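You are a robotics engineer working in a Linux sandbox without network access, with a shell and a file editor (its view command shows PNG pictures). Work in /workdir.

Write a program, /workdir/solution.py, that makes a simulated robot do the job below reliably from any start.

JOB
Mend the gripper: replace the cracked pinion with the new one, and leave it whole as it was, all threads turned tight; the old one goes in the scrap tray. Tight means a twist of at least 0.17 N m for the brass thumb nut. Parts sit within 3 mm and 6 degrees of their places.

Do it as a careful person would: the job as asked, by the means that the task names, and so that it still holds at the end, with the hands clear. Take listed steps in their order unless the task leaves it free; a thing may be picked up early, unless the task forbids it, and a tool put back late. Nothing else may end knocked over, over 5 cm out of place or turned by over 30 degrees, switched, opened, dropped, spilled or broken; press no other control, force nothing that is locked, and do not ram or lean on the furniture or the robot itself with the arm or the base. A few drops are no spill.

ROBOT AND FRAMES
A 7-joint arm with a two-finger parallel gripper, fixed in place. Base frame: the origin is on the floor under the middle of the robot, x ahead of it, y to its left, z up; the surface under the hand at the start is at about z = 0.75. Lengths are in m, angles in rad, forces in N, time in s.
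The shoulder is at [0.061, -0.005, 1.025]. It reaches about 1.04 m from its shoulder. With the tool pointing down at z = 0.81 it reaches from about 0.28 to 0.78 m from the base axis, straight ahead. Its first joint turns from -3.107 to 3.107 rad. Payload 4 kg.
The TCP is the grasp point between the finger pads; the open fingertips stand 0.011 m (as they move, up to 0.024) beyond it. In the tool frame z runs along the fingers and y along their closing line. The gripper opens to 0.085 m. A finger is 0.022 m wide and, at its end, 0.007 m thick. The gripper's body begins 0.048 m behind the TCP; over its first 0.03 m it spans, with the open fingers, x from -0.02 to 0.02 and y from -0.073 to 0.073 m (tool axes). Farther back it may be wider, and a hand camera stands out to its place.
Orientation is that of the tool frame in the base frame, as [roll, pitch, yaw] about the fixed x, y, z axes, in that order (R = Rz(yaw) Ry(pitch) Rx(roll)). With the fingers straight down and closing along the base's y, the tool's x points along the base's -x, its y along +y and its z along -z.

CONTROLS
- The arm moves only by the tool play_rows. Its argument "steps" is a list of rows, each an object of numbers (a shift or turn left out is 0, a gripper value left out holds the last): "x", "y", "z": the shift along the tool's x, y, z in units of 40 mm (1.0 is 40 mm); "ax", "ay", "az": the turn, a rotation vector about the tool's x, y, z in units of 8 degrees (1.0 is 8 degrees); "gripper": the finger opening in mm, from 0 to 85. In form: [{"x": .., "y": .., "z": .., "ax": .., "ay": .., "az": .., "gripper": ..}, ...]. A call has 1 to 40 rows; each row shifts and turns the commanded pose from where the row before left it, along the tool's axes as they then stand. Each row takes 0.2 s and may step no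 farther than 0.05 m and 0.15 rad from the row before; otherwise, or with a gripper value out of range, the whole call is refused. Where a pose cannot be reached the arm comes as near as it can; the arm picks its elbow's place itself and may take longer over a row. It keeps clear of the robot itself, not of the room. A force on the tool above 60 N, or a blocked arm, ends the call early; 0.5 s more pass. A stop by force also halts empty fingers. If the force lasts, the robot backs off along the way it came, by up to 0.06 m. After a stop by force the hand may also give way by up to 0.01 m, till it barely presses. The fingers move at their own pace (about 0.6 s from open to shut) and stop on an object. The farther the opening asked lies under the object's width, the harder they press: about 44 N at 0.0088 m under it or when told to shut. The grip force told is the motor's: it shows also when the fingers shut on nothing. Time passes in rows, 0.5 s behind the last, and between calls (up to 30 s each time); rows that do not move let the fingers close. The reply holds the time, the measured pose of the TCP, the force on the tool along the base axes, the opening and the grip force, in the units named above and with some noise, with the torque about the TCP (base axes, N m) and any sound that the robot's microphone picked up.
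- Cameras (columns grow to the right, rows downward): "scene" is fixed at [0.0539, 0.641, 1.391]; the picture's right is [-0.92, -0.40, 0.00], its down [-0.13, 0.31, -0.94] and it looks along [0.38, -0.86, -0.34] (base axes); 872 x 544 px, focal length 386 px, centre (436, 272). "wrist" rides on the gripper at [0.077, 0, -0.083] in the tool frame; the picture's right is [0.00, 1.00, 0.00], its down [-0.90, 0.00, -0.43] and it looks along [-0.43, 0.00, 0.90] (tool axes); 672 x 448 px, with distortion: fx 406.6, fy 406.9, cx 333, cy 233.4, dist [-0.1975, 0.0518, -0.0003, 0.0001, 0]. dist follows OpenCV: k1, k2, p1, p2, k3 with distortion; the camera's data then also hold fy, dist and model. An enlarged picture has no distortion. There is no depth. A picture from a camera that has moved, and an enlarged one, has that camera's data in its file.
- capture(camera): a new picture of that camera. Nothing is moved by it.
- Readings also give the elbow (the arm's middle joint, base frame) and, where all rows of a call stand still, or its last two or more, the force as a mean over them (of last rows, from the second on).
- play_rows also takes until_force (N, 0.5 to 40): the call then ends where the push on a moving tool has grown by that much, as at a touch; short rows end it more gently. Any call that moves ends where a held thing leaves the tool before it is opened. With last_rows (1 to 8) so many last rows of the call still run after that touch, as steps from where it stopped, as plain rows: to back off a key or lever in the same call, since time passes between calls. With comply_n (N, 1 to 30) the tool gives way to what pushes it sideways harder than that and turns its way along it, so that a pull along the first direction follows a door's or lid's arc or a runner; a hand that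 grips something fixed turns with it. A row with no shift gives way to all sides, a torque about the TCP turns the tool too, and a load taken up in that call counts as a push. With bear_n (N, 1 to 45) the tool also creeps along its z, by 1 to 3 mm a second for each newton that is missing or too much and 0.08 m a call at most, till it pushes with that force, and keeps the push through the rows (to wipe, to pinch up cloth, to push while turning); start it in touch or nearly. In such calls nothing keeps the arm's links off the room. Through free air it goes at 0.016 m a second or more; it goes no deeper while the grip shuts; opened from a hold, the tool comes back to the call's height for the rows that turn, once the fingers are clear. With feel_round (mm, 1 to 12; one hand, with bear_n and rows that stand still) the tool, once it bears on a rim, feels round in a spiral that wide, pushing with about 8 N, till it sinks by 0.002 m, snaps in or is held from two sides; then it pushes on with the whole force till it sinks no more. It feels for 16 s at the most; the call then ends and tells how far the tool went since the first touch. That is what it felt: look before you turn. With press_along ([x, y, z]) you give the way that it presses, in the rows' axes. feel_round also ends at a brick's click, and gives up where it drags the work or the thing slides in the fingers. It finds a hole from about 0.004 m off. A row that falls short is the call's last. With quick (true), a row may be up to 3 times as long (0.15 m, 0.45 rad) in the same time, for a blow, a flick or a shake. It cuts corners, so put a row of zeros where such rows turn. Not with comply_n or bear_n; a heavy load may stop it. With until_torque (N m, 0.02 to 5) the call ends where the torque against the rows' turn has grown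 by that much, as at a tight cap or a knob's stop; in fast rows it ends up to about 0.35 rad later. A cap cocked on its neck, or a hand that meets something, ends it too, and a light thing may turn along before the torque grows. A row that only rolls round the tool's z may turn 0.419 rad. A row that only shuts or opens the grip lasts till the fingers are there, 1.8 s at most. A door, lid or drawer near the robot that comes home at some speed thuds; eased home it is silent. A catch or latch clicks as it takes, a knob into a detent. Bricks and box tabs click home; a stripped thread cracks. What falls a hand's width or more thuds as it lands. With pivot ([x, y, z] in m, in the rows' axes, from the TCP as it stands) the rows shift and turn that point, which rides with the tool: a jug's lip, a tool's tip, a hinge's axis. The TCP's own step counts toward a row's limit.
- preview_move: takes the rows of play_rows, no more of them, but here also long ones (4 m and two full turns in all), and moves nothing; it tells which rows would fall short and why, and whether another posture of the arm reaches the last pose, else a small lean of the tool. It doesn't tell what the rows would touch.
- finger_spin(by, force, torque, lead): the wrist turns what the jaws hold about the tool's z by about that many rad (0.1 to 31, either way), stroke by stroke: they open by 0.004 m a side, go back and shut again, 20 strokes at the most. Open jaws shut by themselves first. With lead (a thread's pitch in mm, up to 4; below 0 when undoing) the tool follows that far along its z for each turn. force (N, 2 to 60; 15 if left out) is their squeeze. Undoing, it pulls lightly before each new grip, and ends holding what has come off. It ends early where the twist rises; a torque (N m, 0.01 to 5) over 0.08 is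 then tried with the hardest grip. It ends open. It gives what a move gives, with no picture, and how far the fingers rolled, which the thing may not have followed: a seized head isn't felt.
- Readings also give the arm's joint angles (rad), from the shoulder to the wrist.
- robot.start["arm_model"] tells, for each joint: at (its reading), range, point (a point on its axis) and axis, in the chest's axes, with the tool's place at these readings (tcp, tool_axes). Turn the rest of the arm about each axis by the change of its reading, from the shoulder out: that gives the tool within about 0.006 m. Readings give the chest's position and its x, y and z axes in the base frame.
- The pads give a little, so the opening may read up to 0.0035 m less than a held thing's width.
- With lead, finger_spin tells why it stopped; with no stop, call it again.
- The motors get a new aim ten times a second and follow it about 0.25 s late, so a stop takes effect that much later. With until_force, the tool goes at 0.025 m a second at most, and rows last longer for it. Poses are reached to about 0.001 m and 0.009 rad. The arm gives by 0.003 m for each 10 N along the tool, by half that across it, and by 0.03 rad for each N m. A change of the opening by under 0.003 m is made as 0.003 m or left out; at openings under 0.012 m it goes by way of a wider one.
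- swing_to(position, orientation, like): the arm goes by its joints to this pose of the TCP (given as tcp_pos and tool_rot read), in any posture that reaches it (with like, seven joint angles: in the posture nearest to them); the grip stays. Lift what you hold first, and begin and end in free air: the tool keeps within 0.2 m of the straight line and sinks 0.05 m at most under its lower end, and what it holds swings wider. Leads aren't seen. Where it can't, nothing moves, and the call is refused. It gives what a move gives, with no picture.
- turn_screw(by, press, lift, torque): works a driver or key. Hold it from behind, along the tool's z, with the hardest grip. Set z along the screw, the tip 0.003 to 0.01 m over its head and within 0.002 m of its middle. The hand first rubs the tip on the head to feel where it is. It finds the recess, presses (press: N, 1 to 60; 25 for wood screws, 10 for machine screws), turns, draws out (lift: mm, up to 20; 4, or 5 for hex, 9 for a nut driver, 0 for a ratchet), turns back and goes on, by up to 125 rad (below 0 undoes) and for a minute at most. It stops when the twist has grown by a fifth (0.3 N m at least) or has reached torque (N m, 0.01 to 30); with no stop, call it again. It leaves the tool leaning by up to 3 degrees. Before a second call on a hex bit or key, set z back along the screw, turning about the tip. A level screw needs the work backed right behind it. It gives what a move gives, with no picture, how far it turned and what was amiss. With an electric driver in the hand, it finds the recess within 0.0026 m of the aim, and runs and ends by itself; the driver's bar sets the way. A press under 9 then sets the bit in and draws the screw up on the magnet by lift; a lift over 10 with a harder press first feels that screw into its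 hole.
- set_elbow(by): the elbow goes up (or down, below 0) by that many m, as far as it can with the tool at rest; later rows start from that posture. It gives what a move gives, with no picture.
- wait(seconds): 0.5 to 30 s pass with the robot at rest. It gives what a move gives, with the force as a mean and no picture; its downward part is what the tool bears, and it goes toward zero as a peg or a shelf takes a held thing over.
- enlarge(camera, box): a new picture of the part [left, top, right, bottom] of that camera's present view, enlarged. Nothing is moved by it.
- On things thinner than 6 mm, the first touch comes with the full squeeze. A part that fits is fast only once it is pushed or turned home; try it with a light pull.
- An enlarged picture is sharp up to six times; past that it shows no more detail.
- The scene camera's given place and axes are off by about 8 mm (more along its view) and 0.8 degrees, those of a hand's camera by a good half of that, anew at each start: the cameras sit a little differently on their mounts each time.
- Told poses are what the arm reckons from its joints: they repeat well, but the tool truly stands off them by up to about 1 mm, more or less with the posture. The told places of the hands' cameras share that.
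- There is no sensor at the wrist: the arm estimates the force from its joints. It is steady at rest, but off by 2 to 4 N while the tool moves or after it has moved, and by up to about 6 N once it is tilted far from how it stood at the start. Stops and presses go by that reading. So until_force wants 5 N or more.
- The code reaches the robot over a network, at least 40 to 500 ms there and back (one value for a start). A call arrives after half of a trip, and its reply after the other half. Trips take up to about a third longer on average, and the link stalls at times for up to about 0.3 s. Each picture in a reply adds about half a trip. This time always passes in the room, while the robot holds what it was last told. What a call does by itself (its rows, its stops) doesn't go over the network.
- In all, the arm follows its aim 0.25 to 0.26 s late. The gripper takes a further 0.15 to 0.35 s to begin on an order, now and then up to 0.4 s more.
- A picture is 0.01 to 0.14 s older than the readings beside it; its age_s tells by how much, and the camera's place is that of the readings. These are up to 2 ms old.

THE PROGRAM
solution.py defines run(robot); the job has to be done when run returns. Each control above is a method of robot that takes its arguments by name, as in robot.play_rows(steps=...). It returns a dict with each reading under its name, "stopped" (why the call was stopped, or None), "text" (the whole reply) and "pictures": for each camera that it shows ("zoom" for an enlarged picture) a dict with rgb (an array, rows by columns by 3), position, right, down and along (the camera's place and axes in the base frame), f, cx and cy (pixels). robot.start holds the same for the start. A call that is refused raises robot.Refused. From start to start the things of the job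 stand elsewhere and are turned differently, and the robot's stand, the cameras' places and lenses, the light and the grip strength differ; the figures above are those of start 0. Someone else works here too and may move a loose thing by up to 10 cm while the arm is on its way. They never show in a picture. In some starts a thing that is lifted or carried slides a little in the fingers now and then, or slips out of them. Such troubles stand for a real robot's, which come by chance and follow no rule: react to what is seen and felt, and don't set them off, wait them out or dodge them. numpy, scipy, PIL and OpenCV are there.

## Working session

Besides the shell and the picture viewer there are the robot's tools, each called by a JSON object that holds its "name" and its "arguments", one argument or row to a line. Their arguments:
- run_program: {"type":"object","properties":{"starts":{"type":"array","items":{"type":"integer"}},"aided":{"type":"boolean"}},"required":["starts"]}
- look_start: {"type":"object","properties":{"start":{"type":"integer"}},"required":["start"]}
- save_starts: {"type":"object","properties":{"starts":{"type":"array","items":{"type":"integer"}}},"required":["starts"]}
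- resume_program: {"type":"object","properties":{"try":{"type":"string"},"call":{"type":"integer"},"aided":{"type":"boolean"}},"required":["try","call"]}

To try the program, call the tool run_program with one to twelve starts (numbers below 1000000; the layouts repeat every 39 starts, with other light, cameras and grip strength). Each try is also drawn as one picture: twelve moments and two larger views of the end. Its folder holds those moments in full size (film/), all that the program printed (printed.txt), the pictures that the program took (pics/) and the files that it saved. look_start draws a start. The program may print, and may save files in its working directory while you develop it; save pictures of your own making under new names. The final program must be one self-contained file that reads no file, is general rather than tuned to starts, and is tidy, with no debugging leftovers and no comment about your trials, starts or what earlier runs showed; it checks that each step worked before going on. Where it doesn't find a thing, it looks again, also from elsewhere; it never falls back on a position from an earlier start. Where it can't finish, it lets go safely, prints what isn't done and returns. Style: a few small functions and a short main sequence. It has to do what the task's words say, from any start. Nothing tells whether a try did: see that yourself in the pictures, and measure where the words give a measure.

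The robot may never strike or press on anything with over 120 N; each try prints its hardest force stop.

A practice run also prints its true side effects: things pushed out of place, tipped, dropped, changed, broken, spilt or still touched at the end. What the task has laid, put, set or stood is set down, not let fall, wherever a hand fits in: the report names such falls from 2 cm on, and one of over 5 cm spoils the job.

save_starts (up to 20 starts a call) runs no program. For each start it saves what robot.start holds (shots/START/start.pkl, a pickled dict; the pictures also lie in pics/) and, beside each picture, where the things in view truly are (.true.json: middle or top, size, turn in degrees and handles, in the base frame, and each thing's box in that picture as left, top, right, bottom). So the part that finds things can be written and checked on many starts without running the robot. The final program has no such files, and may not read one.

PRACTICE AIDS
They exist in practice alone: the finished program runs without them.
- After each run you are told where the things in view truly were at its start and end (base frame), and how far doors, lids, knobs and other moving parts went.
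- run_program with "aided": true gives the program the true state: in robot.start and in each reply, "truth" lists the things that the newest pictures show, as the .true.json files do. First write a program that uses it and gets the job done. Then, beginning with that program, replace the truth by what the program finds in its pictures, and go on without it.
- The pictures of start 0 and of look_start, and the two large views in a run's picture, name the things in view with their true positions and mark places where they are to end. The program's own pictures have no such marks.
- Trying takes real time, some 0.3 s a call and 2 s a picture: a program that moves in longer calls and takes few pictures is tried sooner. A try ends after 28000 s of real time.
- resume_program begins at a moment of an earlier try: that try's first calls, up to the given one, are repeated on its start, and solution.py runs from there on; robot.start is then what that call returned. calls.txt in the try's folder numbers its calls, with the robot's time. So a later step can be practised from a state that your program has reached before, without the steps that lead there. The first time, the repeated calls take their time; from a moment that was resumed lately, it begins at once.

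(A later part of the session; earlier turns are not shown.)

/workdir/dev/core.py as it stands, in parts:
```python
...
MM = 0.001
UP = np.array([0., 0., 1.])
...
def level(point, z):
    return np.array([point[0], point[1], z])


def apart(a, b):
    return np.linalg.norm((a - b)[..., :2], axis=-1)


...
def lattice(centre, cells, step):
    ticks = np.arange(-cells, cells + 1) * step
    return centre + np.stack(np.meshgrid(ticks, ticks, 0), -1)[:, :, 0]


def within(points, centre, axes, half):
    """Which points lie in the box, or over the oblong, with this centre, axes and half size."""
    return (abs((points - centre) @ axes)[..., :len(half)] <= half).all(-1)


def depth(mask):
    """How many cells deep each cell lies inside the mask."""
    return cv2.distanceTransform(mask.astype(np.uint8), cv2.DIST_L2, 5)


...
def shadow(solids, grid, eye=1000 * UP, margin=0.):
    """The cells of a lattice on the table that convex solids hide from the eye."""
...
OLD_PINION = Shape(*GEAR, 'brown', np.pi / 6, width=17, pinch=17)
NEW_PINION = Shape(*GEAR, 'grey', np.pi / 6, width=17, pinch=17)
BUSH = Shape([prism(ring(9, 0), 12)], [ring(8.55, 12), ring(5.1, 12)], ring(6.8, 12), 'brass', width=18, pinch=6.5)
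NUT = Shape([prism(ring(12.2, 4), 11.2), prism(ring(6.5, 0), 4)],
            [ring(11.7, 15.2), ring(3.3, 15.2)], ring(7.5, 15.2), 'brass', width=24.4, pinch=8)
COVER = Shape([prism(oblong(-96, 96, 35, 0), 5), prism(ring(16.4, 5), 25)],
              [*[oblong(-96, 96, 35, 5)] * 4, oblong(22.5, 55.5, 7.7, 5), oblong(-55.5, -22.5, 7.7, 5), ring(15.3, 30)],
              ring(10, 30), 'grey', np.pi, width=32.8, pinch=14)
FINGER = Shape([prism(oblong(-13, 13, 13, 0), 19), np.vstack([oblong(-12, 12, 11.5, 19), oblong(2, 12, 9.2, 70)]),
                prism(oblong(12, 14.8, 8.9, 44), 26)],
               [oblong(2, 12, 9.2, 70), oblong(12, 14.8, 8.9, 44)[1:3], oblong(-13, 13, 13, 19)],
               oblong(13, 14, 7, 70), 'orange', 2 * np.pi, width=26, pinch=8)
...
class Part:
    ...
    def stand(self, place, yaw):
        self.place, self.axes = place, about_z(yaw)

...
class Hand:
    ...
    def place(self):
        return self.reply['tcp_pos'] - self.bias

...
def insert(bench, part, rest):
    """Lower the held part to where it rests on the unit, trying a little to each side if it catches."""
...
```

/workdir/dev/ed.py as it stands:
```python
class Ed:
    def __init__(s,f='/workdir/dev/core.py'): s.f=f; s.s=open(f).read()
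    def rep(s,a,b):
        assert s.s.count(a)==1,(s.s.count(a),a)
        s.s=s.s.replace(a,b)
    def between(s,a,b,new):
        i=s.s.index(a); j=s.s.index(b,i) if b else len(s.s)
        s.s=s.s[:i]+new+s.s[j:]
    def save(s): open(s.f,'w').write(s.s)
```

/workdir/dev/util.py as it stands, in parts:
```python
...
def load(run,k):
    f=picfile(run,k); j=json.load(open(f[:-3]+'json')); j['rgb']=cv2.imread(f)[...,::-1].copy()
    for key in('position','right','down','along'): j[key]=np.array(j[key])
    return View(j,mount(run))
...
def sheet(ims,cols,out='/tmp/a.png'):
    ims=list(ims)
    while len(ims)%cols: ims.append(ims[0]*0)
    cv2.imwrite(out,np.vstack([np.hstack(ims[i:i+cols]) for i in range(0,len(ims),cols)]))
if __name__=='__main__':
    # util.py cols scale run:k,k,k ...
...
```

{"name": "run_program", "arguments": {
  "starts": [15,36,9,32],
  "aided": true
}}

```text
start 15: the program crashed; ended at 82 s after 56 calls; force stops 0; side effects: none; picture: runs/018_start15/film.png
truly, at the start (base frame, m): new pinion middle [0.74, 0.101, 0.761], turned 5.0 degrees; gripper cover middle [0.705, 0.21, 0.834], turned -90.0 degrees; gripper finger middle [0.705, 0.173, 0.861], turned -90.0 degrees; brass thumb nut middle [0.705, 0.29, 0.832], turned -90.0 degrees; gripper finger middle [0.705, 0.247, 0.861], turned 90.0 degrees; brass thumb nut middle [0.705, 0.13, 0.832], turned -90.0 degrees; scrap tray top [0.745, -0.161, 0.754], turned -95.0 degrees
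truly, at the end (base frame, m): new pinion middle [0.74, 0.101, 0.761], turned 5.0 degrees; gripper cover middle [0.705, 0.21, 0.834], turned -90.0 degrees; gripper finger middle [0.705, 0.173, 0.861], turned -90.0 degrees; brass thumb nut middle [0.705, 0.29, 0.832], turned -90.0 degrees; gripper finger middle [0.705, 0.247, 0.861], turned 90.0 degrees; brass thumb nut middle [0.705, 0.13, 0.832], turned -90.0 degrees; scrap tray top [0.745, -0.161, 0.754], turned -95.0 degrees; leaflet middle [0.965, 0.075, 0.883], turned -84.0 degrees
Traceback (most recent call last):
  File "solution.py", line 1068, in run
    try: _run(_Proxy(robot))
         ~~~~^^^^^^^^^^^^^^^
  File "solution.py", line 979, in run
    bench.survey()
    ~~~~~~~~~~~~^^
  File "solution.py", line 592, in survey
    self.search(self.new)
    ~~~~~~~~~~~^^^^^^^^^^
  File "solution.py", line 635, in search
    if self.sight(part):
       ~~~~~~~~~~^^^^^^
  File "solution.py", line 616, in sight
    place, yaw, score = view.match(shape, part.place, part.yaw, 5 * MM, swing)
                        ~~~~~~~~~~^^^^^^^^^^^^^^^^^^^^^^^^^^^^^^^^^^^^^^^^^^^^
  File "solution.py", line 1029, in _match
    p, y, q = _m(s, shape, place, yaw, span, *a, **k)
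              ~~^^^^^^^^^^^^^^^^^^^^^^^^^^^^^^^^^^^^^
  File "solution.py", line 304, in match
    votes = self.votes(shape, place, yaws, cells, step)
  File "solution.py", line 292, in votes
    np.add.at(stencil, (y, x), shape.weights[layer] @ about_z(2 * yaw).T)
    ~~~~~~~~~^^^^^^^^^^^^^^^^^^^^^^^^^^^^^^^^^^^^^^^^^^^^^^^^^^^^^^^^^^^^
IndexError: index 157 is out of bounds for axis 1 with size 157

start 36: the program crashed; ended at 88 s after 56 calls; force stops 0; side effects: none; picture: runs/018_start36/film.png
truly, at the start (base frame, m): new pinion middle [0.136, -0.424, 0.761], turned -97.0 degrees; gripper cover middle [0.26, -0.555, 0.834], turned -180.0 degrees; gripper finger middle [0.223, -0.555, 0.861], turned -180.0 degrees; brass thumb nut middle [0.34, -0.555, 0.832], turned -180.0 degrees; gripper finger middle [0.297, -0.555, 0.861], turned 0.0 degrees; brass thumb nut middle [0.18, -0.555, 0.832], turned -180.0 degrees; scrap tray top [0.088, -0.578, 0.754], turned -33.0 degrees; scrap tray middle [0.088, -0.578, 0.763], turned -33.0 degrees
truly, at the end (base frame, m): new pinion middle [0.136, -0.424, 0.761], turned -97.0 degrees; gripper cover middle [0.26, -0.555, 0.834], turned -180.0 degrees; gripper finger middle [0.223, -0.555, 0.861], turned -180.0 degrees; brass thumb nut middle [0.34, -0.555, 0.832], turned -180.0 degrees; gripper finger middle [0.297, -0.555, 0.861], turned 0.0 degrees; brass thumb nut middle [0.18, -0.555, 0.832], turned -180.0 degrees; scrap tray top [0.088, -0.578, 0.754], turned -33.0 degrees; scrap tray middle [0.088, -0.578, 0.763], turned -33.0 degrees; leaflet middle [0.157, -0.793, 0.883], turned 175.0 degrees
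Traceback (most recent call last):
  File "solution.py", line 1068, in run
    try: _run(_Proxy(robot))
         ~~~~^^^^^^^^^^^^^^^
  File "solution.py", line 979, in run
    bench.survey()
    ~~~~~~~~~~~~^^
  File "solution.py", line 592, in survey
    self.search(self.new)
    ~~~~~~~~~~~^^^^^^^^^^
  File "solution.py", line 635, in search
    if self.sight(part):
       ~~~~~~~~~~^^^^^^
  File "solution.py", line 616, in sight
    place, yaw, score = view.match(shape, part.place, part.yaw, 5 * MM, swing)
                        ~~~~~~~~~~^^^^^^^^^^^^^^^^^^^^^^^^^^^^^^^^^^^^^^^^^^^^
  File "solution.py", line 1029, in _match
    p, y, q = _m(s, shape, place, yaw, span, *a, **k)
              ~~^^^^^^^^^^^^^^^^^^^^^^^^^^^^^^^^^^^^^
  File "solution.py", line 304, in match
    votes = self.votes(shape, place, yaws, cells, step)
  File "solution.py", line 292, in votes
    np.add.at(stencil, (y, x), shape.weights[layer] @ about_z(2 * yaw).T)
    ~~~~~~~~~^^^^^^^^^^^^^^^^^^^^^^^^^^^^^^^^^^^^^^^^^^^^^^^^^^^^^^^^^^^^
IndexError: index 155 is out of bounds for axis 0 with size 155

start 9: the program crashed; ended at 90 s after 50 calls; force stops 0; side effects: none; picture: runs/018_start9/film.png
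truly, at the start (base frame, m): new pinion middle [0.618, -0.456, 0.761], turned -135.0 degrees; gripper cover middle [0.647, -0.35, 0.834], turned -135.0 degrees; gripper finger middle [0.621, -0.376, 0.861], turned -135.0 degrees; brass thumb nut middle [0.704, -0.293, 0.832], turned -135.0 degrees; gripper finger middle [0.673, -0.324, 0.861], turned 45.0 degrees; brass thumb nut middle [0.59, -0.407, 0.832], turned -135.0 degrees; scrap tray top [0.464, -0.471, 0.754], turned 19.0 degrees
truly, at the end (base frame, m): new pinion middle [0.618, -0.456, 0.761], turned -135.0 degrees; gripper cover middle [0.647, -0.35, 0.834], turned -135.0 degrees; gripper finger middle [0.621, -0.376, 0.861], turned -135.0 degrees; brass thumb nut middle [0.704, -0.293, 0.832], turned -135.0 degrees; gripper finger middle [0.673, -0.324, 0.861], turned 45.0 degrees; brass thumb nut middle [0.59, -0.407, 0.832], turned -135.0 degrees; scrap tray top [0.464, -0.471, 0.754], turned 19.0 degrees; scrap tray middle [0.464, -0.471, 0.763], turned 19.0 degrees; leaflet middle [0.829, -0.578, 0.883], turned -130.0 degrees
Traceback (most recent call last):
  File "solution.py", line 1068, in run
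    try: _run(_Proxy(robot))
         ~~~~^^^^^^^^^^^^^^^
  File "solution.py", line 979, in run
    bench.survey()
    ~~~~~~~~~~~~^^
  File "solution.py", line 592, in survey
    self.search(self.new)
    ~~~~~~~~~~~^^^^^^^^^^
  File "solution.py", line 635, in search
    if self.sight(part):
       ~~~~~~~~~~^^^^^^
  File "solution.py", line 616, in sight
    place, yaw, score = view.match(shape, part.place, part.yaw, 5 * MM, swing)
                        ~~~~~~~~~~^^^^^^^^^^^^^^^^^^^^^^^^^^^^^^^^^^^^^^^^^^^^
  File "solution.py", line 1029, in _match
    p, y, q = _m(s, shape, place, yaw, span, *a, **k)
              ~~^^^^^^^^^^^^^^^^^^^^^^^^^^^^^^^^^^^^^
  File "solution.py", line 304, in match
    votes = self.votes(shape, place, yaws, cells, step)
  File "solution.py", line 292, in votes
    np.add.at(stencil, (y, x), shape.weights[layer] @ about_z(2 * yaw).T)
    ~~~~~~~~~^^^^^^^^^^^^^^^^^^^^^^^^^^^^^^^^^^^^^^^^^^^^^^^^^^^^^^^^^^^^
IndexError: index 157 is out of bounds for axis 0 with size 157

start 32: the program crashed; ended at 92 s after 56 calls; force stops 0; side effects: none; picture: runs/018_start32/film.png
truly, at the start (base frame, m): new pinion middle [0.659, -0.111, 0.761], turned -15.0 degrees; gripper cover middle [0.705, 0.11, 0.834], turned -90.0 degrees; gripper finger middle [0.705, 0.073, 0.861], turned -90.0 degrees; brass thumb nut middle [0.705, 0.19, 0.832], turned -90.0 degrees; gripper finger middle [0.705, 0.147, 0.861], turned 90.0 degrees; brass thumb nut middle [0.705, 0.03, 0.832], turned -90.0 degrees; scrap tray top [0.717, -0.011, 0.754], turned -156.0 degrees; scrap tray middle [0.717, -0.011, 0.763], turned -156.0 degrees
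truly, at the end (base frame, m): new pinion middle [0.659, -0.111, 0.761], turned -15.0 degrees; gripper cover middle [0.705, 0.11, 0.834], turned -90.0 degrees; gripper finger middle [0.705, 0.073, 0.861], turned -90.0 degrees; brass thumb nut middle [0.705, 0.19, 0.832], turned -90.0 degrees; gripper finger middle [0.705, 0.147, 0.861], turned 90.0 degrees; brass thumb nut middle [0.705, 0.03, 0.832], turned -90.0 degrees; scrap tray top [0.717, -0.011, 0.754], turned -156.0 degrees; scrap tray middle [0.717, -0.011, 0.763], turned -156.0 degrees; leaflet middle [0.959, 0.157, 0.883], turned -101.0 degrees
Traceback (most recent call last):
  File "solution.py", line 1068, in run
    try: _run(_Proxy(robot))
         ~~~~^^^^^^^^^^^^^^^
  File "solution.py", line 979, in run
    bench.survey()
    ~~~~~~~~~~~~^^
  File "solution.py", line 592, in survey
    self.search(self.new)
    ~~~~~~~~~~~^^^^^^^^^^
  File "solution.py", line 635, in search
    if self.sight(part):
       ~~~~~~~~~~^^^^^^
  File "solution.py", line 616, in sight
    place, yaw, score = view.match(shape, part.place, part.yaw, 5 * MM, swing)
                        ~~~~~~~~~~^^^^^^^^^^^^^^^^^^^^^^^^^^^^^^^^^^^^^^^^^^^^
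  File "solution.py", line 1029, in _match
    p, y, q = _m(s, shape, place, yaw, span, *a, **k)
              ~~^^^^^^^^^^^^^^^^^^^^^^^^^^^^^^^^^^^^^
  File "solution.py", line 304, in match
    votes = self.votes(shape, place, yaws, cells, step)
  File "solution.py", line 292, in votes
    np.add.at(stencil, (y, x), shape.weights[layer] @ about_z(2 * yaw).T)
    ~~~~~~~~~^^^^^^^^^^^^^^^^^^^^^^^^^^^^^^^^^^^^^^^^^^^^^^^^^^^^^^^^^^^^
IndexError: index 157 is out of bounds for axis 0 with size 157
```

```bash
cd /workdir && cat > /tmp/e5.py <<'EOF'
import sys; sys.path.insert(0,'/workdir/dev')
from ed import Ed
e=Ed()
e.rep("corners = np.vstack(solids)\n","corners = np.vstack([*solids, self.points])\n")
e.between('''        if shape.radius * np.linalg.norm(axes''','''    def obstacles''','''        if within(place + (axes[:, 2] - UP) * shape.height / 2, part.seat, np.eye(3), (4 * MM, 4 * MM, 0.013)):
            part.stand(part.seat, part.yaw)
        elif shape.radius * np.linalg.norm(axes[:, 2] - UP) < 5 * MM:
            part.stand(level(place, foot[2]) if abs(place[2] - foot[2]) < 4 * MM else place, part.yaw)
        return True

''')
e.save()
EOF
python3 /tmp/e5.py && cat dev/core.py dev/tail.py > solution.py
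```

```text
(no output)
```

{"name": "run_program", "arguments": {
  "starts": [15],
  "aided": true
}}

```text
start 15: the program ran to its end; ended at 1071 s after 454 calls; force stops 0; side effects: none; picture: runs/019_start15/film.png
truly, at the start (base frame, m): new pinion middle [0.74, 0.101, 0.761], turned 5.0 degrees; gripper cover middle [0.705, 0.21, 0.834], turned -90.0 degrees; gripper finger middle [0.705, 0.173, 0.861], turned -90.0 degrees; brass thumb nut middle [0.705, 0.29, 0.832], turned -90.0 degrees; gripper finger middle [0.705, 0.247, 0.861], turned 90.0 degrees; brass thumb nut middle [0.705, 0.13, 0.832], turned -90.0 degrees; scrap tray top [0.745, -0.161, 0.754], turned -95.0 degrees
truly, at the end (base frame, m): jaw rack middle [0.695, 0.201, 0.823], turned -90.0 degrees; gripper cover middle [0.705, 0.211, 0.834], turned -90.0 degrees; gripper finger middle [0.705, 0.173, 0.861], turned -90.0 degrees; brass thumb nut middle [0.705, 0.29, 0.832], turned -121.0 degrees; gripper finger middle [0.705, 0.248, 0.861], turned 90.0 degrees; brass thumb nut middle [0.705, 0.13, 0.832], turned -127.0 degrees; cracked pinion middle [0.746, -0.16, 0.765], turned -90.0 degrees; scrap tray top [0.745, -0.161, 0.754], turned -95.0 degrees; leaflet middle [0.965, 0.075, 0.883], turned -84.0 degrees; scrap tray middle [0.745, -0.161, 0.763], turned -95.0 degrees
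The gripper is mended.
```

```bash
cd /workdir && grep -E "match (new|cracked|tray)|^==|^!!|^##" runs/019_start15/log.txt | grep -vE "== (pick|park)" | sed -E 's/\[[^]]*\] [-0-9.]+ moved//' | cut -c1-130
```

```text
== calibrated True mount [0.02, 1.8, -5.68, 3.37, -4.12, -3.1] centre [705.27, 210.88, 750.0] yaw 90.11 bias [-0.4  0.2  0.7]
   match tray score 0.03  [-0.4 56. ] span 200 grain 1.01 err [-41.  427.8  -0.3] 4.1
   match tray score 0.08  [144.   11.3] span 200 grain 1.06 err [143.5 383.3   0. ] 10.5
   match tray score 0.83  [   0.6 -119.8] span 200 grain 1.04 err [ 0.6  2.1 -0.1] -0.5
   match tray score 0.79  [ 0.1 -1.2] span 5 grain 0.39 err [ 0.7  0.9 -0.1] 0.3
   match new pin score 0.22  [  35.3 -108.2] span 200 grain 1.04 err [0.1 1.3 0. ] 0.5
   match new pin score 0.34  [ 0.1 -0.6] span 5 grain 0.18 err [0.2 0.8 0. ] -0.6
== take_off finger
== take_off finger
== take_off thumb nut
== take_off thumb nut
== take_off cover
== take_off bush
== scrap cracked pinion
   match tray score 0.84  [0.  0.3] span 200 grain 1.00 err [ 0.6  1.3 -0.2] 0.3
   match tray score 0.79  [0.1 0.2] span 5 grain 0.37 err [ 0.7  1.5 -0.2] 0.3
   match cracked score 0.34  [-0.1 -0.5] span 5 grain 0.12 err [-0.6  0.1 -0. ] 0.1
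   match cracked score 0.42  [ 0.3 -0.1] span 5 grain 0.12 err [0.1 0.2 0.1] 0.2
   match tray score 0.84  [-0.5 -0. ] span 200 grain 1.00 err [ 0.5  1.1 -0.3] 0.3
   match tray score 0.79  [0.4 0.2] span 5 grain 0.36 err [ 0.9  1.3 -0.3] 0.3
== put_on new pinion
   match new pin score 0.46  [ 0.2 -1.2] span 5 grain 0.12 err [ 0.2 -0.5  0.1] -0.6
   match new pin score 0.47  [-0.3  0.3] span 5 grain 0.12 err [-0.  -0.2 -0.3] 0.8
   match new pin score 0.52  [-0.3 -0.2] span 5 grain 0.12 err [ 0.2 -0.2  0.2] 0.1
== insert new pinion
   match new pin score 0.43  [-0.1 -0.8] span 5 grain 0.12 err [-0.6  0.1  0.2] 0.3
== put_on bush
== insert bush
== put_on cover
== insert cover
== put_on thumb nut
== insert thumb nut
== put_on thumb nut
== insert thumb nut
== put_on finger
== insert finger
== put_on finger
== insert finger
```

View /workdir/runs/019_start15/film.png

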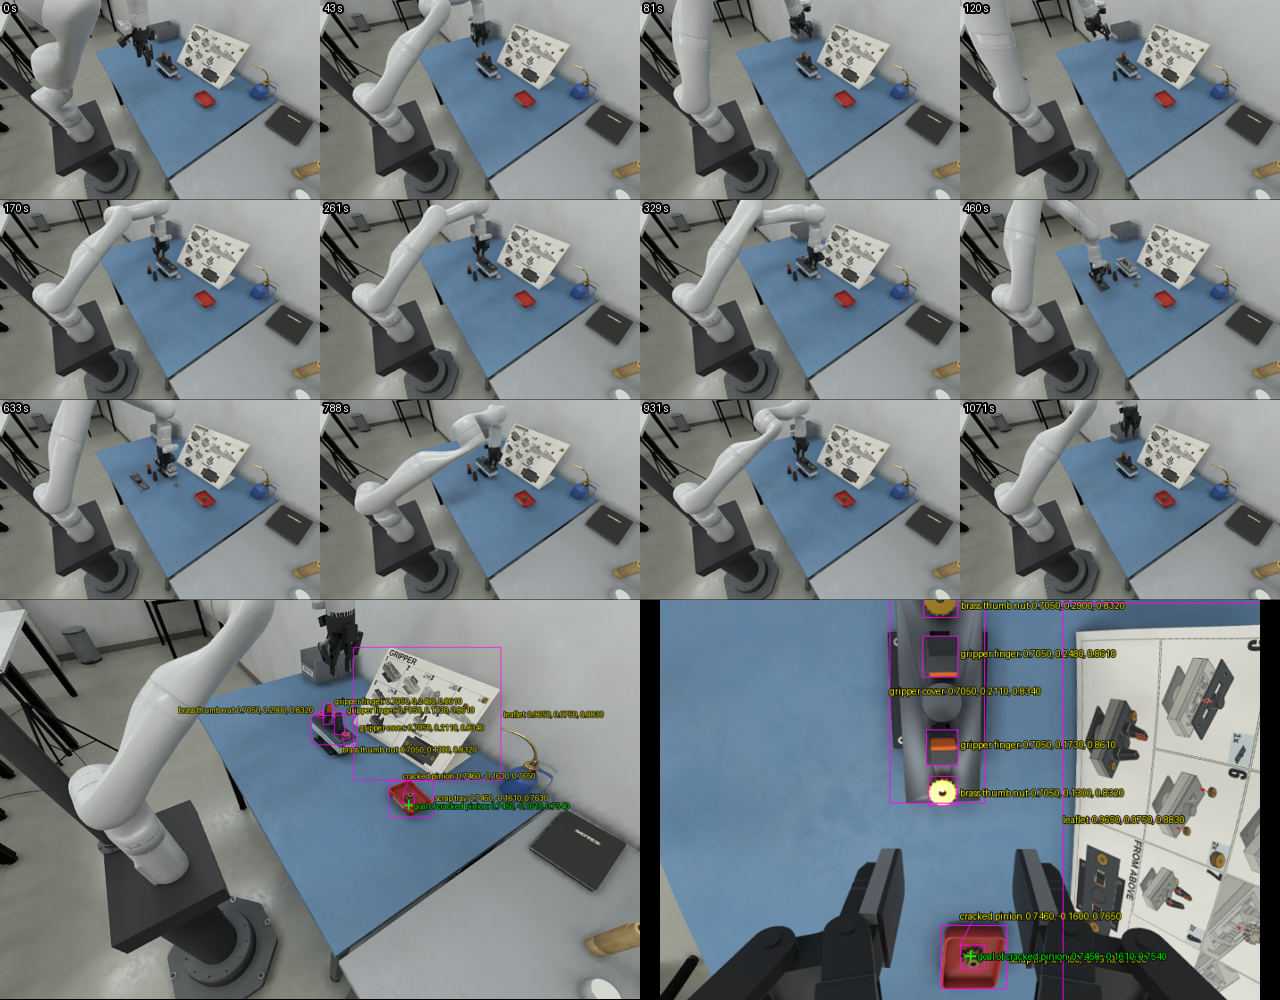

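```bash
cd /workdir && cp dev/core.py dev/core_019.py && cat dev/core.py dev/tail.py dev/drop.py > solution.py
```

```text
(no output)
```

{"name": "run_program", "arguments": {
  "starts": [3,12,36,18],
  "aided": true
}}

```text
start 3: the program ran to its end; ended at 4932 s after 2709 calls; force stops 0; side effects: gripper finger1 is still touched; picture: runs/020_start3/film.png
truly, at the start (base frame, m): new pinion middle [0.382, -0.447, 0.761], turned 16.0 degrees; gripper cover middle [0.506, -0.35, 0.834], turned -135.0 degrees; gripper finger middle [0.479, -0.376, 0.861], turned -135.0 degrees; brass thumb nut middle [0.562, -0.294, 0.832], turned -135.0 degrees; gripper finger middle [0.532, -0.324, 0.861], turned 45.0 degrees; brass thumb nut middle [0.449, -0.407, 0.832], turned -135.0 degrees; scrap tray top [0.236, -0.472, 0.754], turned -175.0 degrees
truly, at the end (base frame, m): jaw rack middle [0.493, -0.35, 0.823], turned -135.0 degrees; jaw rack middle [0.519, -0.35, 0.823], turned 45.0 degrees; new pinion middle [0.496, -0.369, 0.832], turned -15.0 degrees; brass bush middle [0.492, -0.337, 0.825], turned -161.0 degrees; gripper cover middle [0.465, -0.273, 0.772], turned -136.0 degrees; gripper finger middle [0.346, -0.306, 0.785], turned -86.0 degrees; brass thumb nut middle [0.562, -0.294, 0.832], turned -136.0 degrees; gripper finger middle [0.481, -0.376, 1.057], turned -135.0 degrees; brass thumb nut middle [0.486, -0.433, 0.759], turned 50.0 degrees; cracked pinion middle [0.505, -0.35, 0.82], turned -136.0 degrees; scrap tray top [0.236, -0.472, 0.754], turned -175.0 degrees; leaflet middle [0.698, -0.487, 0.883], turned -149.0 degrees; scrap tray middle [0.236, -0.472, 0.763], turned -175.0 degrees
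The gripper is mended.

start 12: the program ran to its end; ended at 1850 s after 911 calls; force stops 0; side effects: none; picture: runs/020_start12/film.png
truly, at the start (base frame, m): new pinion middle [0.32, -0.423, 0.761], turned -26.0 degrees; gripper cover middle [0.541, -0.385, 0.834], turned -135.0 degrees; gripper finger middle [0.515, -0.412, 0.861], turned -135.0 degrees; brass thumb nut middle [0.598, -0.329, 0.832], turned -135.0 degrees; gripper finger middle [0.567, -0.359, 0.861], turned 45.0 degrees; brass thumb nut middle [0.484, -0.442, 0.832], turned -135.0 degrees; scrap tray top [0.253, -0.608, 0.754], turned -115.0 degrees
truly, at the end (base frame, m): jaw rack middle [0.529, -0.385, 0.823], turned -135.0 degrees; jaw rack middle [0.554, -0.385, 0.823], turned 44.0 degrees; new pinion middle [0.541, -0.385, 0.82], turned -15.0 degrees; brass bush middle [0.541, -0.386, 0.837], turned -114.0 degrees; gripper cover middle [0.489, -0.335, 0.77], turned -130.0 degrees; gripper finger middle [0.515, -0.412, 0.861], turned -135.0 degrees; brass thumb nut middle [0.598, -0.329, 0.832], turned -136.0 degrees; gripper finger middle [0.46, -0.2, 0.762], turned 61.0 degrees; brass thumb nut middle [0.484, -0.442, 0.832], turned 59.0 degrees; cracked pinion middle [0.256, -0.608, 0.765], turned -151.0 degrees; scrap tray top [0.255, -0.607, 0.754], turned -115.0 degrees; leaflet middle [0.701, -0.599, 0.883], turned -141.0 degrees; scrap tray middle [0.255, -0.607, 0.763], turned -115.0 degrees
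The gripper is mended.

start 36: the program ran to its end; ended at 2631 s after 1605 calls; force stops 0; side effects: none; picture: runs/020_start36/film.png
truly, at the start (base frame, m): new pinion middle [0.136, -0.424, 0.761], turned -97.0 degrees; gripper cover middle [0.26, -0.555, 0.834], turned -180.0 degrees; gripper finger middle [0.223, -0.555, 0.861], turned -180.0 degrees; brass thumb nut middle [0.34, -0.555, 0.832], turned -180.0 degrees; gripper finger middle [0.297, -0.555, 0.861], turned 0.0 degrees; brass thumb nut middle [0.18, -0.555, 0.832], turned -180.0 degrees; scrap tray top [0.088, -0.578, 0.754], turned -33.0 degrees; scrap tray middle [0.088, -0.578, 0.763], turned -33.0 degrees
truly, at the end (base frame, m): jaw rack middle [0.251, -0.546, 0.823], turned -180.0 degrees; new pinion middle [0.431, -0.566, 0.761], turned -97.0 degrees; gripper cover middle [0.26, -0.556, 0.834], turned -180.0 degrees; gripper finger middle [0.223, -0.555, 0.861], turned -180.0 degrees; brass thumb nut middle [0.34, -0.555, 0.832], turned 162.0 degrees; gripper finger middle [0.298, -0.555, 0.861], turned 0.0 degrees; brass thumb nut middle [0.18, -0.555, 0.838], turned 11.0 degrees; scrap tray top [0.088, -0.578, 0.754], turned -33.0 degrees; scrap tray middle [0.088, -0.578, 0.763], turned -33.0 degrees; leaflet middle [0.157, -0.793, 0.883], turned 175.0 degrees
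The gripper is mended.

start 18: the program ran to its end; ended at 2251 s after 1056 calls; force stops 0; side effects: none; picture: runs/020_start18/film.png
truly, at the start (base frame, m): new pinion middle [0.524, -0.486, 0.761], turned 58.0 degrees; gripper cover middle [0.647, -0.35, 0.834], turned -135.0 degrees; gripper finger middle [0.621, -0.376, 0.861], turned -135.0 degrees; brass thumb nut middle [0.704, -0.294, 0.832], turned -135.0 degrees; gripper finger middle [0.673, -0.324, 0.861], turned 45.0 degrees; brass thumb nut middle [0.59, -0.407, 0.832], turned -135.0 degrees; scrap tray top [0.374, -0.586, 0.754], turned -145.0 degrees
truly, at the end (base frame, m): jaw rack middle [0.634, -0.35, 0.823], turned -135.0 degrees; jaw rack middle [0.66, -0.35, 0.823], turned 44.0 degrees; brass bush middle [0.514, -0.458, 0.758], turned 151.0 degrees; gripper cover middle [0.648, -0.35, 0.834], turned 45.0 degrees; gripper finger middle [0.53, -0.655, 0.762], turned -22.0 degrees; brass thumb nut middle [0.704, -0.294, 0.832], turned 52.0 degrees; gripper finger middle [0.674, -0.324, 0.861], turned 45.0 degrees; brass thumb nut middle [0.59, -0.407, 0.832], turned 130.0 degrees; leaflet middle [0.795, -0.583, 0.883], turned -144.0 degrees
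The gripper is mended.
```

```bash
cd /workdir; cat > dev/sum.sh <<'EOF'
#!/bin/bash
# compact story of a run
for r in "$@"; do echo "--- $r"; awk '/^[0-9]+ /{n=$1} / pic /{p=$4} /^(##|== (take_off|put_on|scrap)|!! (take_off|put_on|scrap))/{print n"/"p, $0}' runs/$r/log.txt | sed -E 's/  +/ /g; s/\[ /[/g; s/(\.[0-9]) *\]/\1]/g; s/Mishap the //' | grep -v "slipped out" | grep -v "False None" | cut -c1-150 | head -${N:-60}; done
EOF
chmod +x dev/sum.sh; N=48 dev/sum.sh 020_start12 020_start36
```

```text
--- 020_start12
70/28 == take_off finger
84/30 ## DROP finger
92/31 == take_off finger
108/33 ## DROP finger
122/34 == take_off thumb nut
156/36 ## DROP thumb nut
161/37 == take_off thumb nut
194/39 ## DROP thumb nut
199/40 == take_off cover
215/42 ## DROP cover
235/47 ## examine cover True 0.77 at [-1.4 136.9] true [-0.7 124.9 85. ] tilt 0 got 0 err [0.2 0.2 -3.3]
235/47 == take_off cover
254/50 == take_off bush
273/52 ## DROP bush
293/57 ## examine bush True 0.93 at [155.7 84.7] true [154.9 83.9 6. ] tilt 0 got 0 err [0.2 0.9 0. ]
293/57 == take_off bush
312/60 == scrap cracked pinion
333/64 ## DROP cracked pinion
352/69 ## examine cracked pinion True 0.82 at [-279.1 44.2] true [-280. 43.6 11. ] tilt 0 got 0 err [-1.1 0.2 0. ]
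352/69 == scrap cracked pinion
385/76 == put_on new pinion
398/78 ## DROP new pinion
417/83 ## examine new pinion True 0.81 at [-118.4 34. ] true [-118.7 33.7 11. ] tilt 0 got 0 err [-0.3 0.5 0. ]
417/83 == put_on new pinion
433/85 == put_on bush
461/91 ## examine bush True 0.92 at [164.2 164.8] true [163.4 163.1 6. ] tilt 0 got 0 err [-0. 1. 0.]
461/91 == put_on bush
469/92 ## DROP bush
488/97 ## examine bush True 0.92 at [164. 164.1] true [163.4 163.1 6. ] tilt 0 got 0 err [0.8 0.7 0. ]
488/97 == put_on bush
507/99 == put_on cover
520/100 ## DROP cover
539/105 ## examine cover True 0.77 at [4.3 79. ] true [-1.4 71.9 20. ] tilt 7 got 0 err [2.4 -1.5 -5. ]
539/105 == put_on cover
539/105 !! put_on Stuck the hand cannot get at the cover
539/105 ## FAILED cover the hand cannot get at the cover
539/105 == put_on thumb nut
548/106 ## DROP thumb nut
567/111 ## examine thumb nut True 0.93 at [-159. -78.4] true [-156.9 -75.2 12. ] tilt 90 got 90 err [0.2 0. -0.1]
567/111 == put_on thumb nut
567/111 == take_off thumb nut
586/113 !! take_off thumb nut does not stand where it was put
586/113 !! put_on thumb nut does not stand where it was put
602/118 ## examine thumb nut True 0.91 at [-177.3 22.5] true [-176.7 22.4 12. ] tilt 90 got 90 err [-1.4 -1.2 -1.3]
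602/118 == put_on thumb nut
602/118 == take_off thumb nut
659/122 == put_on thumb nut
673/123 ## DROP thumb nut
--- 020_start36
56/22 == take_off finger
73/24 ## DROP finger
79/25 == take_off finger
96/27 ## DROP finger
110/28 == take_off thumb nut
141/30 ## DROP thumb nut
161/35 ## examine thumb nut True 0.96 at [169.6 -0.1] true [168.5 -0. 7. ] tilt 0 got 0 err [0.9 0.8 0.6]
161/35 == take_off thumb nut
181/38 == take_off thumb nut
214/40 ## DROP thumb nut
236/45 ## examine thumb nut True 0.91 at [-80.5 6. ] true [-80.5 -0.2 88. ] tilt 0 got 180 err [0.9 0.3 9.8]
236/45 == take_off thumb nut
267/51 ## examine thumb nut True 0.91 at [-85.9 3.6] true [-80.5 -0.2 88. ] tilt 0 got 180 err [0.9 0.2 9.8]
267/51 == take_off thumb nut
299/57 ## examine thumb nut True 0.91 at [-86. 4.7] true [-80.5 -0.2 88. ] tilt 0 got 180 err [0.8 0.5 10. ]
299/57 == take_off thumb nut
310/58 !! take_off thumb nut was not gripped
328/63 ## examine thumb nut True 0.91 at [-80.5 5.9] true [-80.5 -0.2 88. ] tilt 0 got 180 err [0.8 0.4 9.9]
328/63 == take_off thumb nut
357/69 ## examine thumb nut True 0.91 at [-76. 7.3] true [-80.5 -0.2 88. ] tilt 0 got 180 err [0.9 0.4 10. ]
357/69 == take_off thumb nut
387/75 ## examine thumb nut True 0.91 at [-85.8 5.1] true [-80.5 -0.2 88. ] tilt 0 got 180 err [0.7 0.4 10.1]
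387/75 == take_off thumb nut
420/81 ## examine thumb nut True 0.91 at [-76. 6.8] true [-80.5 -0.2 88. ] tilt 0 got 180 err [1.1 0.3 10. ]
420/81 == take_off thumb nut
449/87 ## examine thumb nut True 0.9 at [-85.9 4.8] true [-80.5 -0.2 88. ] tilt 0 got 180 err [0.5 0.2 10. ]
449/87 == take_off thumb nut
483/93 ## examine thumb nut True 0.91 at [-75.7 7.4] true [-80.5 -0.2 88. ] tilt 0 got 180 err [1. 0.3 10.1]
483/93 == take_off thumb nut
499/94 ## FAILED thumb nut it went wrong too often with the thumb nut
500/94 == take_off cover
513/96 !! take_off arm was held up
516/96 ## DROP cover
538/102 ## examine cover True 0.75 at [122.6 -222.6] true [-0.5 -0.1 84. ] tilt 0 got 74 err [-3.8 -285.9 103.2]
538/102 == take_off cover
541/103 !! take_off Stuck the hand cannot get at the cover
541/103 ## FAILED cover the hand cannot get at the cover
541/103 == take_off bush
598/126 !! take_off Stuck the bush was not found
598/126 ## FAILED bush the bush was not found
598/126 == scrap cracked pinion
647/143 ## examine cracked pinion True 0.92 at [-58.5 50.2] 
686/156 ## examine cracked pinion True 0.92 at [-83.9 7.3] 
725/169 ## examine cracked pinion True 0.92 at [-84. 6.5] 
765/182 ## examine cracked pinion True 0.92 at [-84.4 7.3] 
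804/195 ## examine cracked pinion True 0.92 at [-83.8 7.4] 
804/195 !! scrap Stuck the cracked pinion is never where it was seen
804/195 ## FAILED cracked pinion the cracked pinion is never where it was seen
```

```bash
cd /workdir && N=400 dev/sum.sh 020_start3 | awk '{print} /FAILED/{exit}' | head -50;  N=400 dev/sum.sh 020_start18 | grep -v "== " | head -50; N=400 dev/sum.sh 020_start12 | tail -n +49 | grep -v "== "
```

```text
--- 020_start3
63/25 == take_off finger
76/27 ## DROP finger
84/28 == take_off finger
99/30 ## DROP finger
113/31 == take_off thumb nut
147/33 ## DROP thumb nut
153/34 == take_off thumb nut
184/36 ## DROP thumb nut
205/41 ## examine thumb nut True 0.9 at [-79. 6.5] true [-79.8 -0.1 88. ] tilt 0 got 0 err [-0.2 -0.1 -6.4]
205/41 == take_off thumb nut
244/44 == take_off cover
259/46 ## DROP cover
278/51 ## examine cover False 0.4 at [18.3 94.5] true [27.5 86.3 22. ] tilt 128
290/55 ## examine cover True 0.57 at [-169.9 -141.8] true [27.5 86.3 22. ] tilt 128 got 34 err [98. -282.5 302.3]
290/55 == take_off cover
300/56 !! take_off cover was not gripped
326/64 ## examine cover False 0.31 at [19.9 89.8] true [27.5 86.3 22. ] tilt 128
350/72 ## examine cover False 0.34 at [52. 86.2] true [27.5 86.3 22. ] tilt 128
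365/77 ## examine cover False 0.31 at [30.4 90.2] true [27.5 86.3 22. ] tilt 128
380/82 ## examine cover False 0.45 at [57.6 81. ] true [27.5 86.3 22. ] tilt 128
383/83 == take_off cover
398/85 !! take_off cover was not gripped
415/90 ## examine cover False 0.33 at [32.4 90.1] true [27.5 86.3 22. ] tilt 128
436/97 ## examine cover False 0.44 at [19.6 90.4] true [27.5 86.3 22. ] tilt 128
461/105 ## examine cover False 0.32 at [28.6 90.1] true [27.5 86.3 22. ] tilt 128
476/110 ## examine cover False 0.2 at [25.4 91.9] true [27.5 86.3 22. ] tilt 128
491/115 ## examine cover False 0.32 at [54.2 79.5] true [27.5 86.3 22. ] tilt 128
494/116 == take_off cover
510/118 !! take_off cover was not gripped
527/123 ## examine cover False 0.46 at [31.2 91.9] true [27.5 86.3 22. ] tilt 128
548/130 ## examine cover False 0.27 at [18.3 90.1] true [27.5 86.3 22. ] tilt 128
573/138 ## examine cover False 0.44 at [27.6 89.9] true [27.5 86.3 22. ] tilt 128
588/143 ## examine cover False 0.36 at [40.1 86.3] true [27.5 86.3 22. ] tilt 128
603/148 ## examine cover False 0.34 at [54. 80.7] true [27.5 86.3 22. ] tilt 128
606/149 == take_off cover
619/151 !! take_off cover was not gripped
636/156 ## examine cover False 0.36 at [31.9 89.9] true [27.5 86.3 22. ] tilt 128
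657/163 ## examine cover False 0.15 at [16.2 90.1] true [27.5 86.3 22. ] tilt 128
682/171 ## examine cover False 0.34 at [51.6 87.2] true [27.5 86.3 22. ] tilt 128
698/176 ## examine cover False 0.42 at [24.4 92.4] true [27.5 86.3 22. ] tilt 128
713/181 ## examine cover False 0.46 at [55.1 80.7] true [27.5 86.3 22. ] tilt 128
716/182 == take_off cover
730/184 !! take_off cover was not gripped
747/189 ## examine cover False 0.44 at [34.5 90.7] true [27.5 86.3 22. ] tilt 128
768/196 ## examine cover False 0.3 at [18. 90.3] true [27.5 86.3 22. ] tilt 128
793/204 ## examine cover False 0.43 at [46.8 87.9] true [27.5 86.3 22. ] tilt 128
808/209 ## examine cover False 0.38 at [41.6 86. ] true [27.5 86.3 22. ] tilt 128
823/214 ## examine cover False 0.27 at [58.3 80.7] true [27.5 86.3 22. ] tilt 128
826/215 == take_off cover
--- 020_start18
70/24 ## DROP finger
89/29 ## examine finger True 0.63 at [-310.1 -136.3] true [-298.8 -131.9 12. ] tilt 95 got 94 err [-5.7 0.7 1.9]
92/30 !! take_off Stuck the hand cannot get at the finger
92/30 ## FAILED finger the hand cannot get at the finger
106/32 ## DROP finger
141/35 ## DROP thumb nut
161/40 ## examine thumb nut True 0.89 at [79.7 -0.3] true [79.8 -0.4 88. ] tilt 0 got 0 err [-0.1 0.5 -6.4]
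237/45 ## DROP thumb nut
260/48 ## DROP cover
279/53 ## examine cover True 0.89 at [-34.7 96.7] true [-35.3 96.7 23. ] tilt 5 got 4 err [0.1 -0.2 -4.1]
320/58 ## DROP bush
444/94 ## FAILED bush it went wrong too often with the bush
465/98 ## DROP cracked pinion
484/103 ## examine cracked pinion False 0.01 at [-170. 18.] true [-201.6 44. 11. ] tilt 0
497/107 ## examine cracked pinion True 0.56 at [-201.7 42.6] true [-201.6 44. 11. ] tilt 0 got 0 err [1. -0.8 0. ]
550/119 ## DROP new pinion
675/155 ## FAILED new pinion it went wrong too often with the new pinion
689/156 ## DROP cover
692/156 !! put_on arm was held up
731/160 ## DROP thumb nut
751/165 ## examine thumb nut True 0.9 at [-79.2 -0.5] true [-80.7 0.6 88. ] tilt 0 got 180 err [1.1 0.9 8.6]
766/166 !! take_off thumb nut was not gripped
766/166 !! put_on thumb nut was not gripped
783/171 ## examine thumb nut True 0.89 at [-80.3 -0.6] true [-80.7 0.6 88. ] tilt 0 got 0 err [1. 0.1 -6.4]
874/178 ## DROP thumb nut
893/183 ## examine thumb nut True 0.85 at [110.8 26.3] true [109.5 26.4 7. ] tilt 0 got 165 err [-0.3 -0.2 2.8]
916/185 !! take_off thumb nut does not stand where it was put
916/185 !! put_on thumb nut does not stand where it was put
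932/190 ## examine thumb nut True 0.93 at [171.3 85.9] true [171.2 86.4 7. ] tilt 0 got 0 err [-0.3 -0.5 0.6]
979/194 ## DROP finger
982/194 !! put_on arm was held up
1008/200 ## examine finger True 0.87 at [47.9 119.3] true [45.4 119.2 14. ] tilt 87 got 89 err [1.7 1.8 -0.2]
673/123 ## DROP thumb nut
717/129 ## DROP finger
749/129 !! put_on finger does not go on
773/135 ## examine finger True 0.85 at [73.5 189.3] true [73.6 187.9 12. ] tilt 95 got 94 err [0. -4.9 1.8]
779/136 !! take_off arm was held up
779/136 !! put_on arm was held up
786/137 !! take_off arm was held up
786/137 !! put_on arm was held up
794/138 !! take_off arm was held up
794/138 !! put_on arm was held up
801/139 !! take_off arm was held up
801/139 !! put_on arm was held up
809/140 !! take_off arm was held up
809/140 !! put_on arm was held up
816/141 !! take_off arm was held up
816/141 !! put_on arm was held up
825/142 !! take_off arm was held up
825/142 !! put_on arm was held up
833/143 !! take_off arm was held up
833/143 !! put_on arm was held up
833/143 ## FAILED finger it went wrong too often with the finger
846/145 ## DROP finger
866/150 ## examine finger True 0.84 at [-164.4 99.8] true [-161.2 94.5 12. ] tilt 95 got 96 err [-7.4 -0.1 3.5]
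```

```bash
cd /workdir && show() { awk -v a=$2 -v b=$3 '/^[0-9]+ /{n=$1} n>=a && n<=b' runs/$1/log.txt | sed -E 's/  +/ /g; s/\[ /[/g; s/the commanded pose is now the measured one//' | cut -c1-${W:-210}; }; declare -f show > dev/show.sh; echo 'show "$@"' >> dev/show.sh; chmod +x dev/show.sh; W=420 show 020_start12 774 780; echo; show 020_start18 320 345 | grep -v "play [0-9]* t" ; echo; show 020_start18 689 692
```

```text
774 play 18 t 1588.5 [602.8 -236.2 1042.2] e [-0.2 0.2 0. ] [1. -1. 2.] F [-0.5 0.9 -2.2] op 84.6 0 q [0.4 0.2] 
775 play g85 t 1589.3 [603. -236.2 1041.9] e [0.1 0.1 -0.3] [3. 0. 2.] F [-0.3 0.7 -2.2] op 84.6 0 q [0.4 0.2] 
776 capture pic 136 
== pick finger
777 play g41 t 1591.5 [603. -236.2 1042. ] e [0.1 0.1 -0.2] [1. -1. 1.] F [-0.4 0.7 -2.2] op 41.3 0 q [0.4 0.2] 
778 play 10 t 1594.2 [423.7 -178.8 937.5] e [0.1 0.5 -0.5] [2. 0. -4.] F [0.9 -0.1 -2.2] op 41.3 0 q [-0. 0.2] 
779 play 5 t 1595.5 [423.8 -179. 909.9] e [0.2 0.3 66.3] [4. 5. -3.] F [-1.3 0.4 -1.7] op 41.3 0 q [-0.4 0.4] ['out of reach, approached as far as the arm can: row 3 (row 3: joint 4 at its end (1 is at the shoulder); short by 0.019 m and 0.0 rad)']
!! pick Mishap the arm was held up
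!! take_off Mishap the arm was held up
!! put_on Mishap the arm was held up
== put_on finger
== take_off finger
780 play 3 t 1596.8 [423.8 -178.8 938.2] e [0. 0.2 0.2] [-1. -5. 0.] F [-0.7 0.5 -5. ] op 41.3 0 q [-0.5 0.6] 

320 play g0 t 755.8 [647.1 -350.4 856.5] e [0.2 -0.3 -0.3] [1. 1. -1.] F [1.1 -0.3 -1.3] op 18.0 46 q [0.4 -1.7] 
## DROP bush
322 play g0 t 759.1 [647.1 -349.8 874.1] e [0.2 0.3 0.3] [-0. -0. -1.] F [1. 0.8 -2. ] op 0.0 38 q [0.4 -1.7] 
323 play g0 t 759.9 [647.1 -349.8 874.1] e [0.2 0.3 0.3] [-0. -0. -1.] F [1.1 0.8 -2. ] op 0.0 37 q [0.4 -1.7] 
!! pick Mishap the bush slipped out of the hand
!! take_off Mishap the bush slipped out of the hand
324 play g33 t 761.2 [647.1 -349.8 874.1] e [0. 0. 0.] [0. 0. 0.] F [1. 0.7 -2. ] op 32.9 0 q [0.4 -1.7] 
327 play g85 t 768.5 [618.5 -332.7 1042.5] e [0.1 -0.2 0. ] [-4. 0. -1.] F [1.7 0.1 -2. ] op 85.3 0 q [0.1 0. ] 
328 capture pic 59 
 truth brass bush [647. -350. 831.] -136.0 tilt 0
330 play g85 t 770.6 [646.3 -359.8 1041.6] e [-0.4 0.4 0. ] [-1. 3. 2.] F [0.1 1.6 -2.6] op 85.3 0 q [0.1 0. ] 
331 capture pic 60 
333 play g85 t 774.5 [899. -381.5 1062.3] e [-0.5 -0.3 0.3] [2. -3. -2.] F [0. 0.9 -3.1] op 85.3 0 q [0.1 0. ] 
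334 enlarge pic 61 [279.0, 329.0, 391.0, 404.0]
336 play g85 t 779.9 [866.9 -472.2 1047.2] e [0.4 -0.3 -0. ] [-4. -1. 1.] F [0.3 0.5 -2.5] op 85.3 0 q [0.3 -1.6] 
337 enlarge pic 62 [557.0, 205.0, 672.0, 282.0]
340 play g85 t 788.6 [618.2 -333.6 1041.8] e [0.2 -0.7 -0.2] [4. -0. 1.] F [0.9 0.1 -1.5] op 85.3 0 q [0.1 0.1] 
341 capture pic 63 
343 play g85 t 790.7 [647. -360.1 1041.4] e [-0.2 0.1 -0. ] [0. 2. 0.] F [0.2 0.9 -0.9] op 85.3 0 q [0.1 0.1] 
344 capture pic 64 

689 play 3 t 1349.7 [647.7 -349.4 880.3] e [0.1 0.1 0.2] [-1. -1. 4.] F [1.3 2.7 -3.2] op 32.9 46 q [0.3 -1.7] 
## DROP cover
690 play 8 8 t 1351.8 [647.4 -348.9 868. ] e [-0.2 0.6 23.9] [-3. -3. 4.] F [0.9 1.3 -0.9] op 36.3 0 q [0.3 -1.7] 
691 play g0 t 1353.0 [647.4 -348.9 868.2] e [-0.2 0.6 24.1] [-3. -3. 4.] F [0.4 1.6 -0.2] op 32.9 46 q [0.3 -1.7] 
692 play 6 t 1354.8 [648.2 -349.5 891.6] e [0.6 0. 11.5] [1. 4. -1.] F [0.3 0.5 -3. ] op 32.9 45 q [0.3 -1.7] 
!! insert Mishap the arm was held up
!! put_on Mishap the arm was held up
== park
```

```bash
cd /workdir/dev && cat > t8.py <<'EOF'
from util import *
SH={'finger':FINGER,'nut':NUT,'cover':COVER,'bush':BUSH,'cracked':OLD_PINION,'new pin':NEW_PINION}
def loadfit(tag):
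    run,n=tag.split(':'); n=int(n)
    name,middle,floor,pl,r,truth=pickle.load(open(f'/workdir/runs/{run}/fit{n}.pkl','rb'))
    plans=[(e,lattice(g0+np.array([1,1,0])*st*(len(ev)//2),len(ev)//2,st),ev.astype(float)) for e,g0,st,ev in pl]
    return name,middle,floor,plans,r,truth
if __name__=='__main__':
  ims=[]
  for tag in sys.argv[1:]:
    name,middle,floor,plans,(p,A,s),truth=loadfit(tag); sh=SH[name]
    print(tag,name,'floor %.0f'%(floor*1000),'view angles',[int(np.degrees(np.arctan2(apart(e,middle),e[2]-middle[2]))) for e,_,_ in plans])
    for eye,g,ev in plans:
        im=np.dstack([(ev+1)*127]*3).astype(np.uint8); m=shadow([p+x@A.T for x in sh.solids],g,eye)
        im[m&(depth(m)<1.5)]=(0,0,255); im=cv2.resize(im,(150,150),interpolation=cv2.INTER_AREA); cv2.putText(im,tag[9:],(3,14),0,0.45,(0,255,255),1); ims.append(im)
  sheet(ims,8)
EOF
python3 t8.py 020_start36:236 020_start18:893 020_start3:278 020_start3:290 020_start12:539 020_start12:773 020_start18:497 020_start12:866
```

```text
020_start36:236 nut floor 840 view angles [2, 25, 21, 25]
020_start18:893 nut floor 750 view angles [0, 25, 18, 25]
020_start3:278 cover floor 750 view angles [10, 25, 25, 25]
020_start3:290 cover floor 750 view angles [0, 26, 17, 26]
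020_start12:539 cover floor 750 view angles [5, 25, 25, 25]
020_start12:773 finger floor 750 view angles [13, 25, 25, 25]
020_start18:497 cracked floor 750 view angles [0, 25, 21, 25]
020_start12:866 finger floor 750 view angles [6, 25, 25, 25]
```

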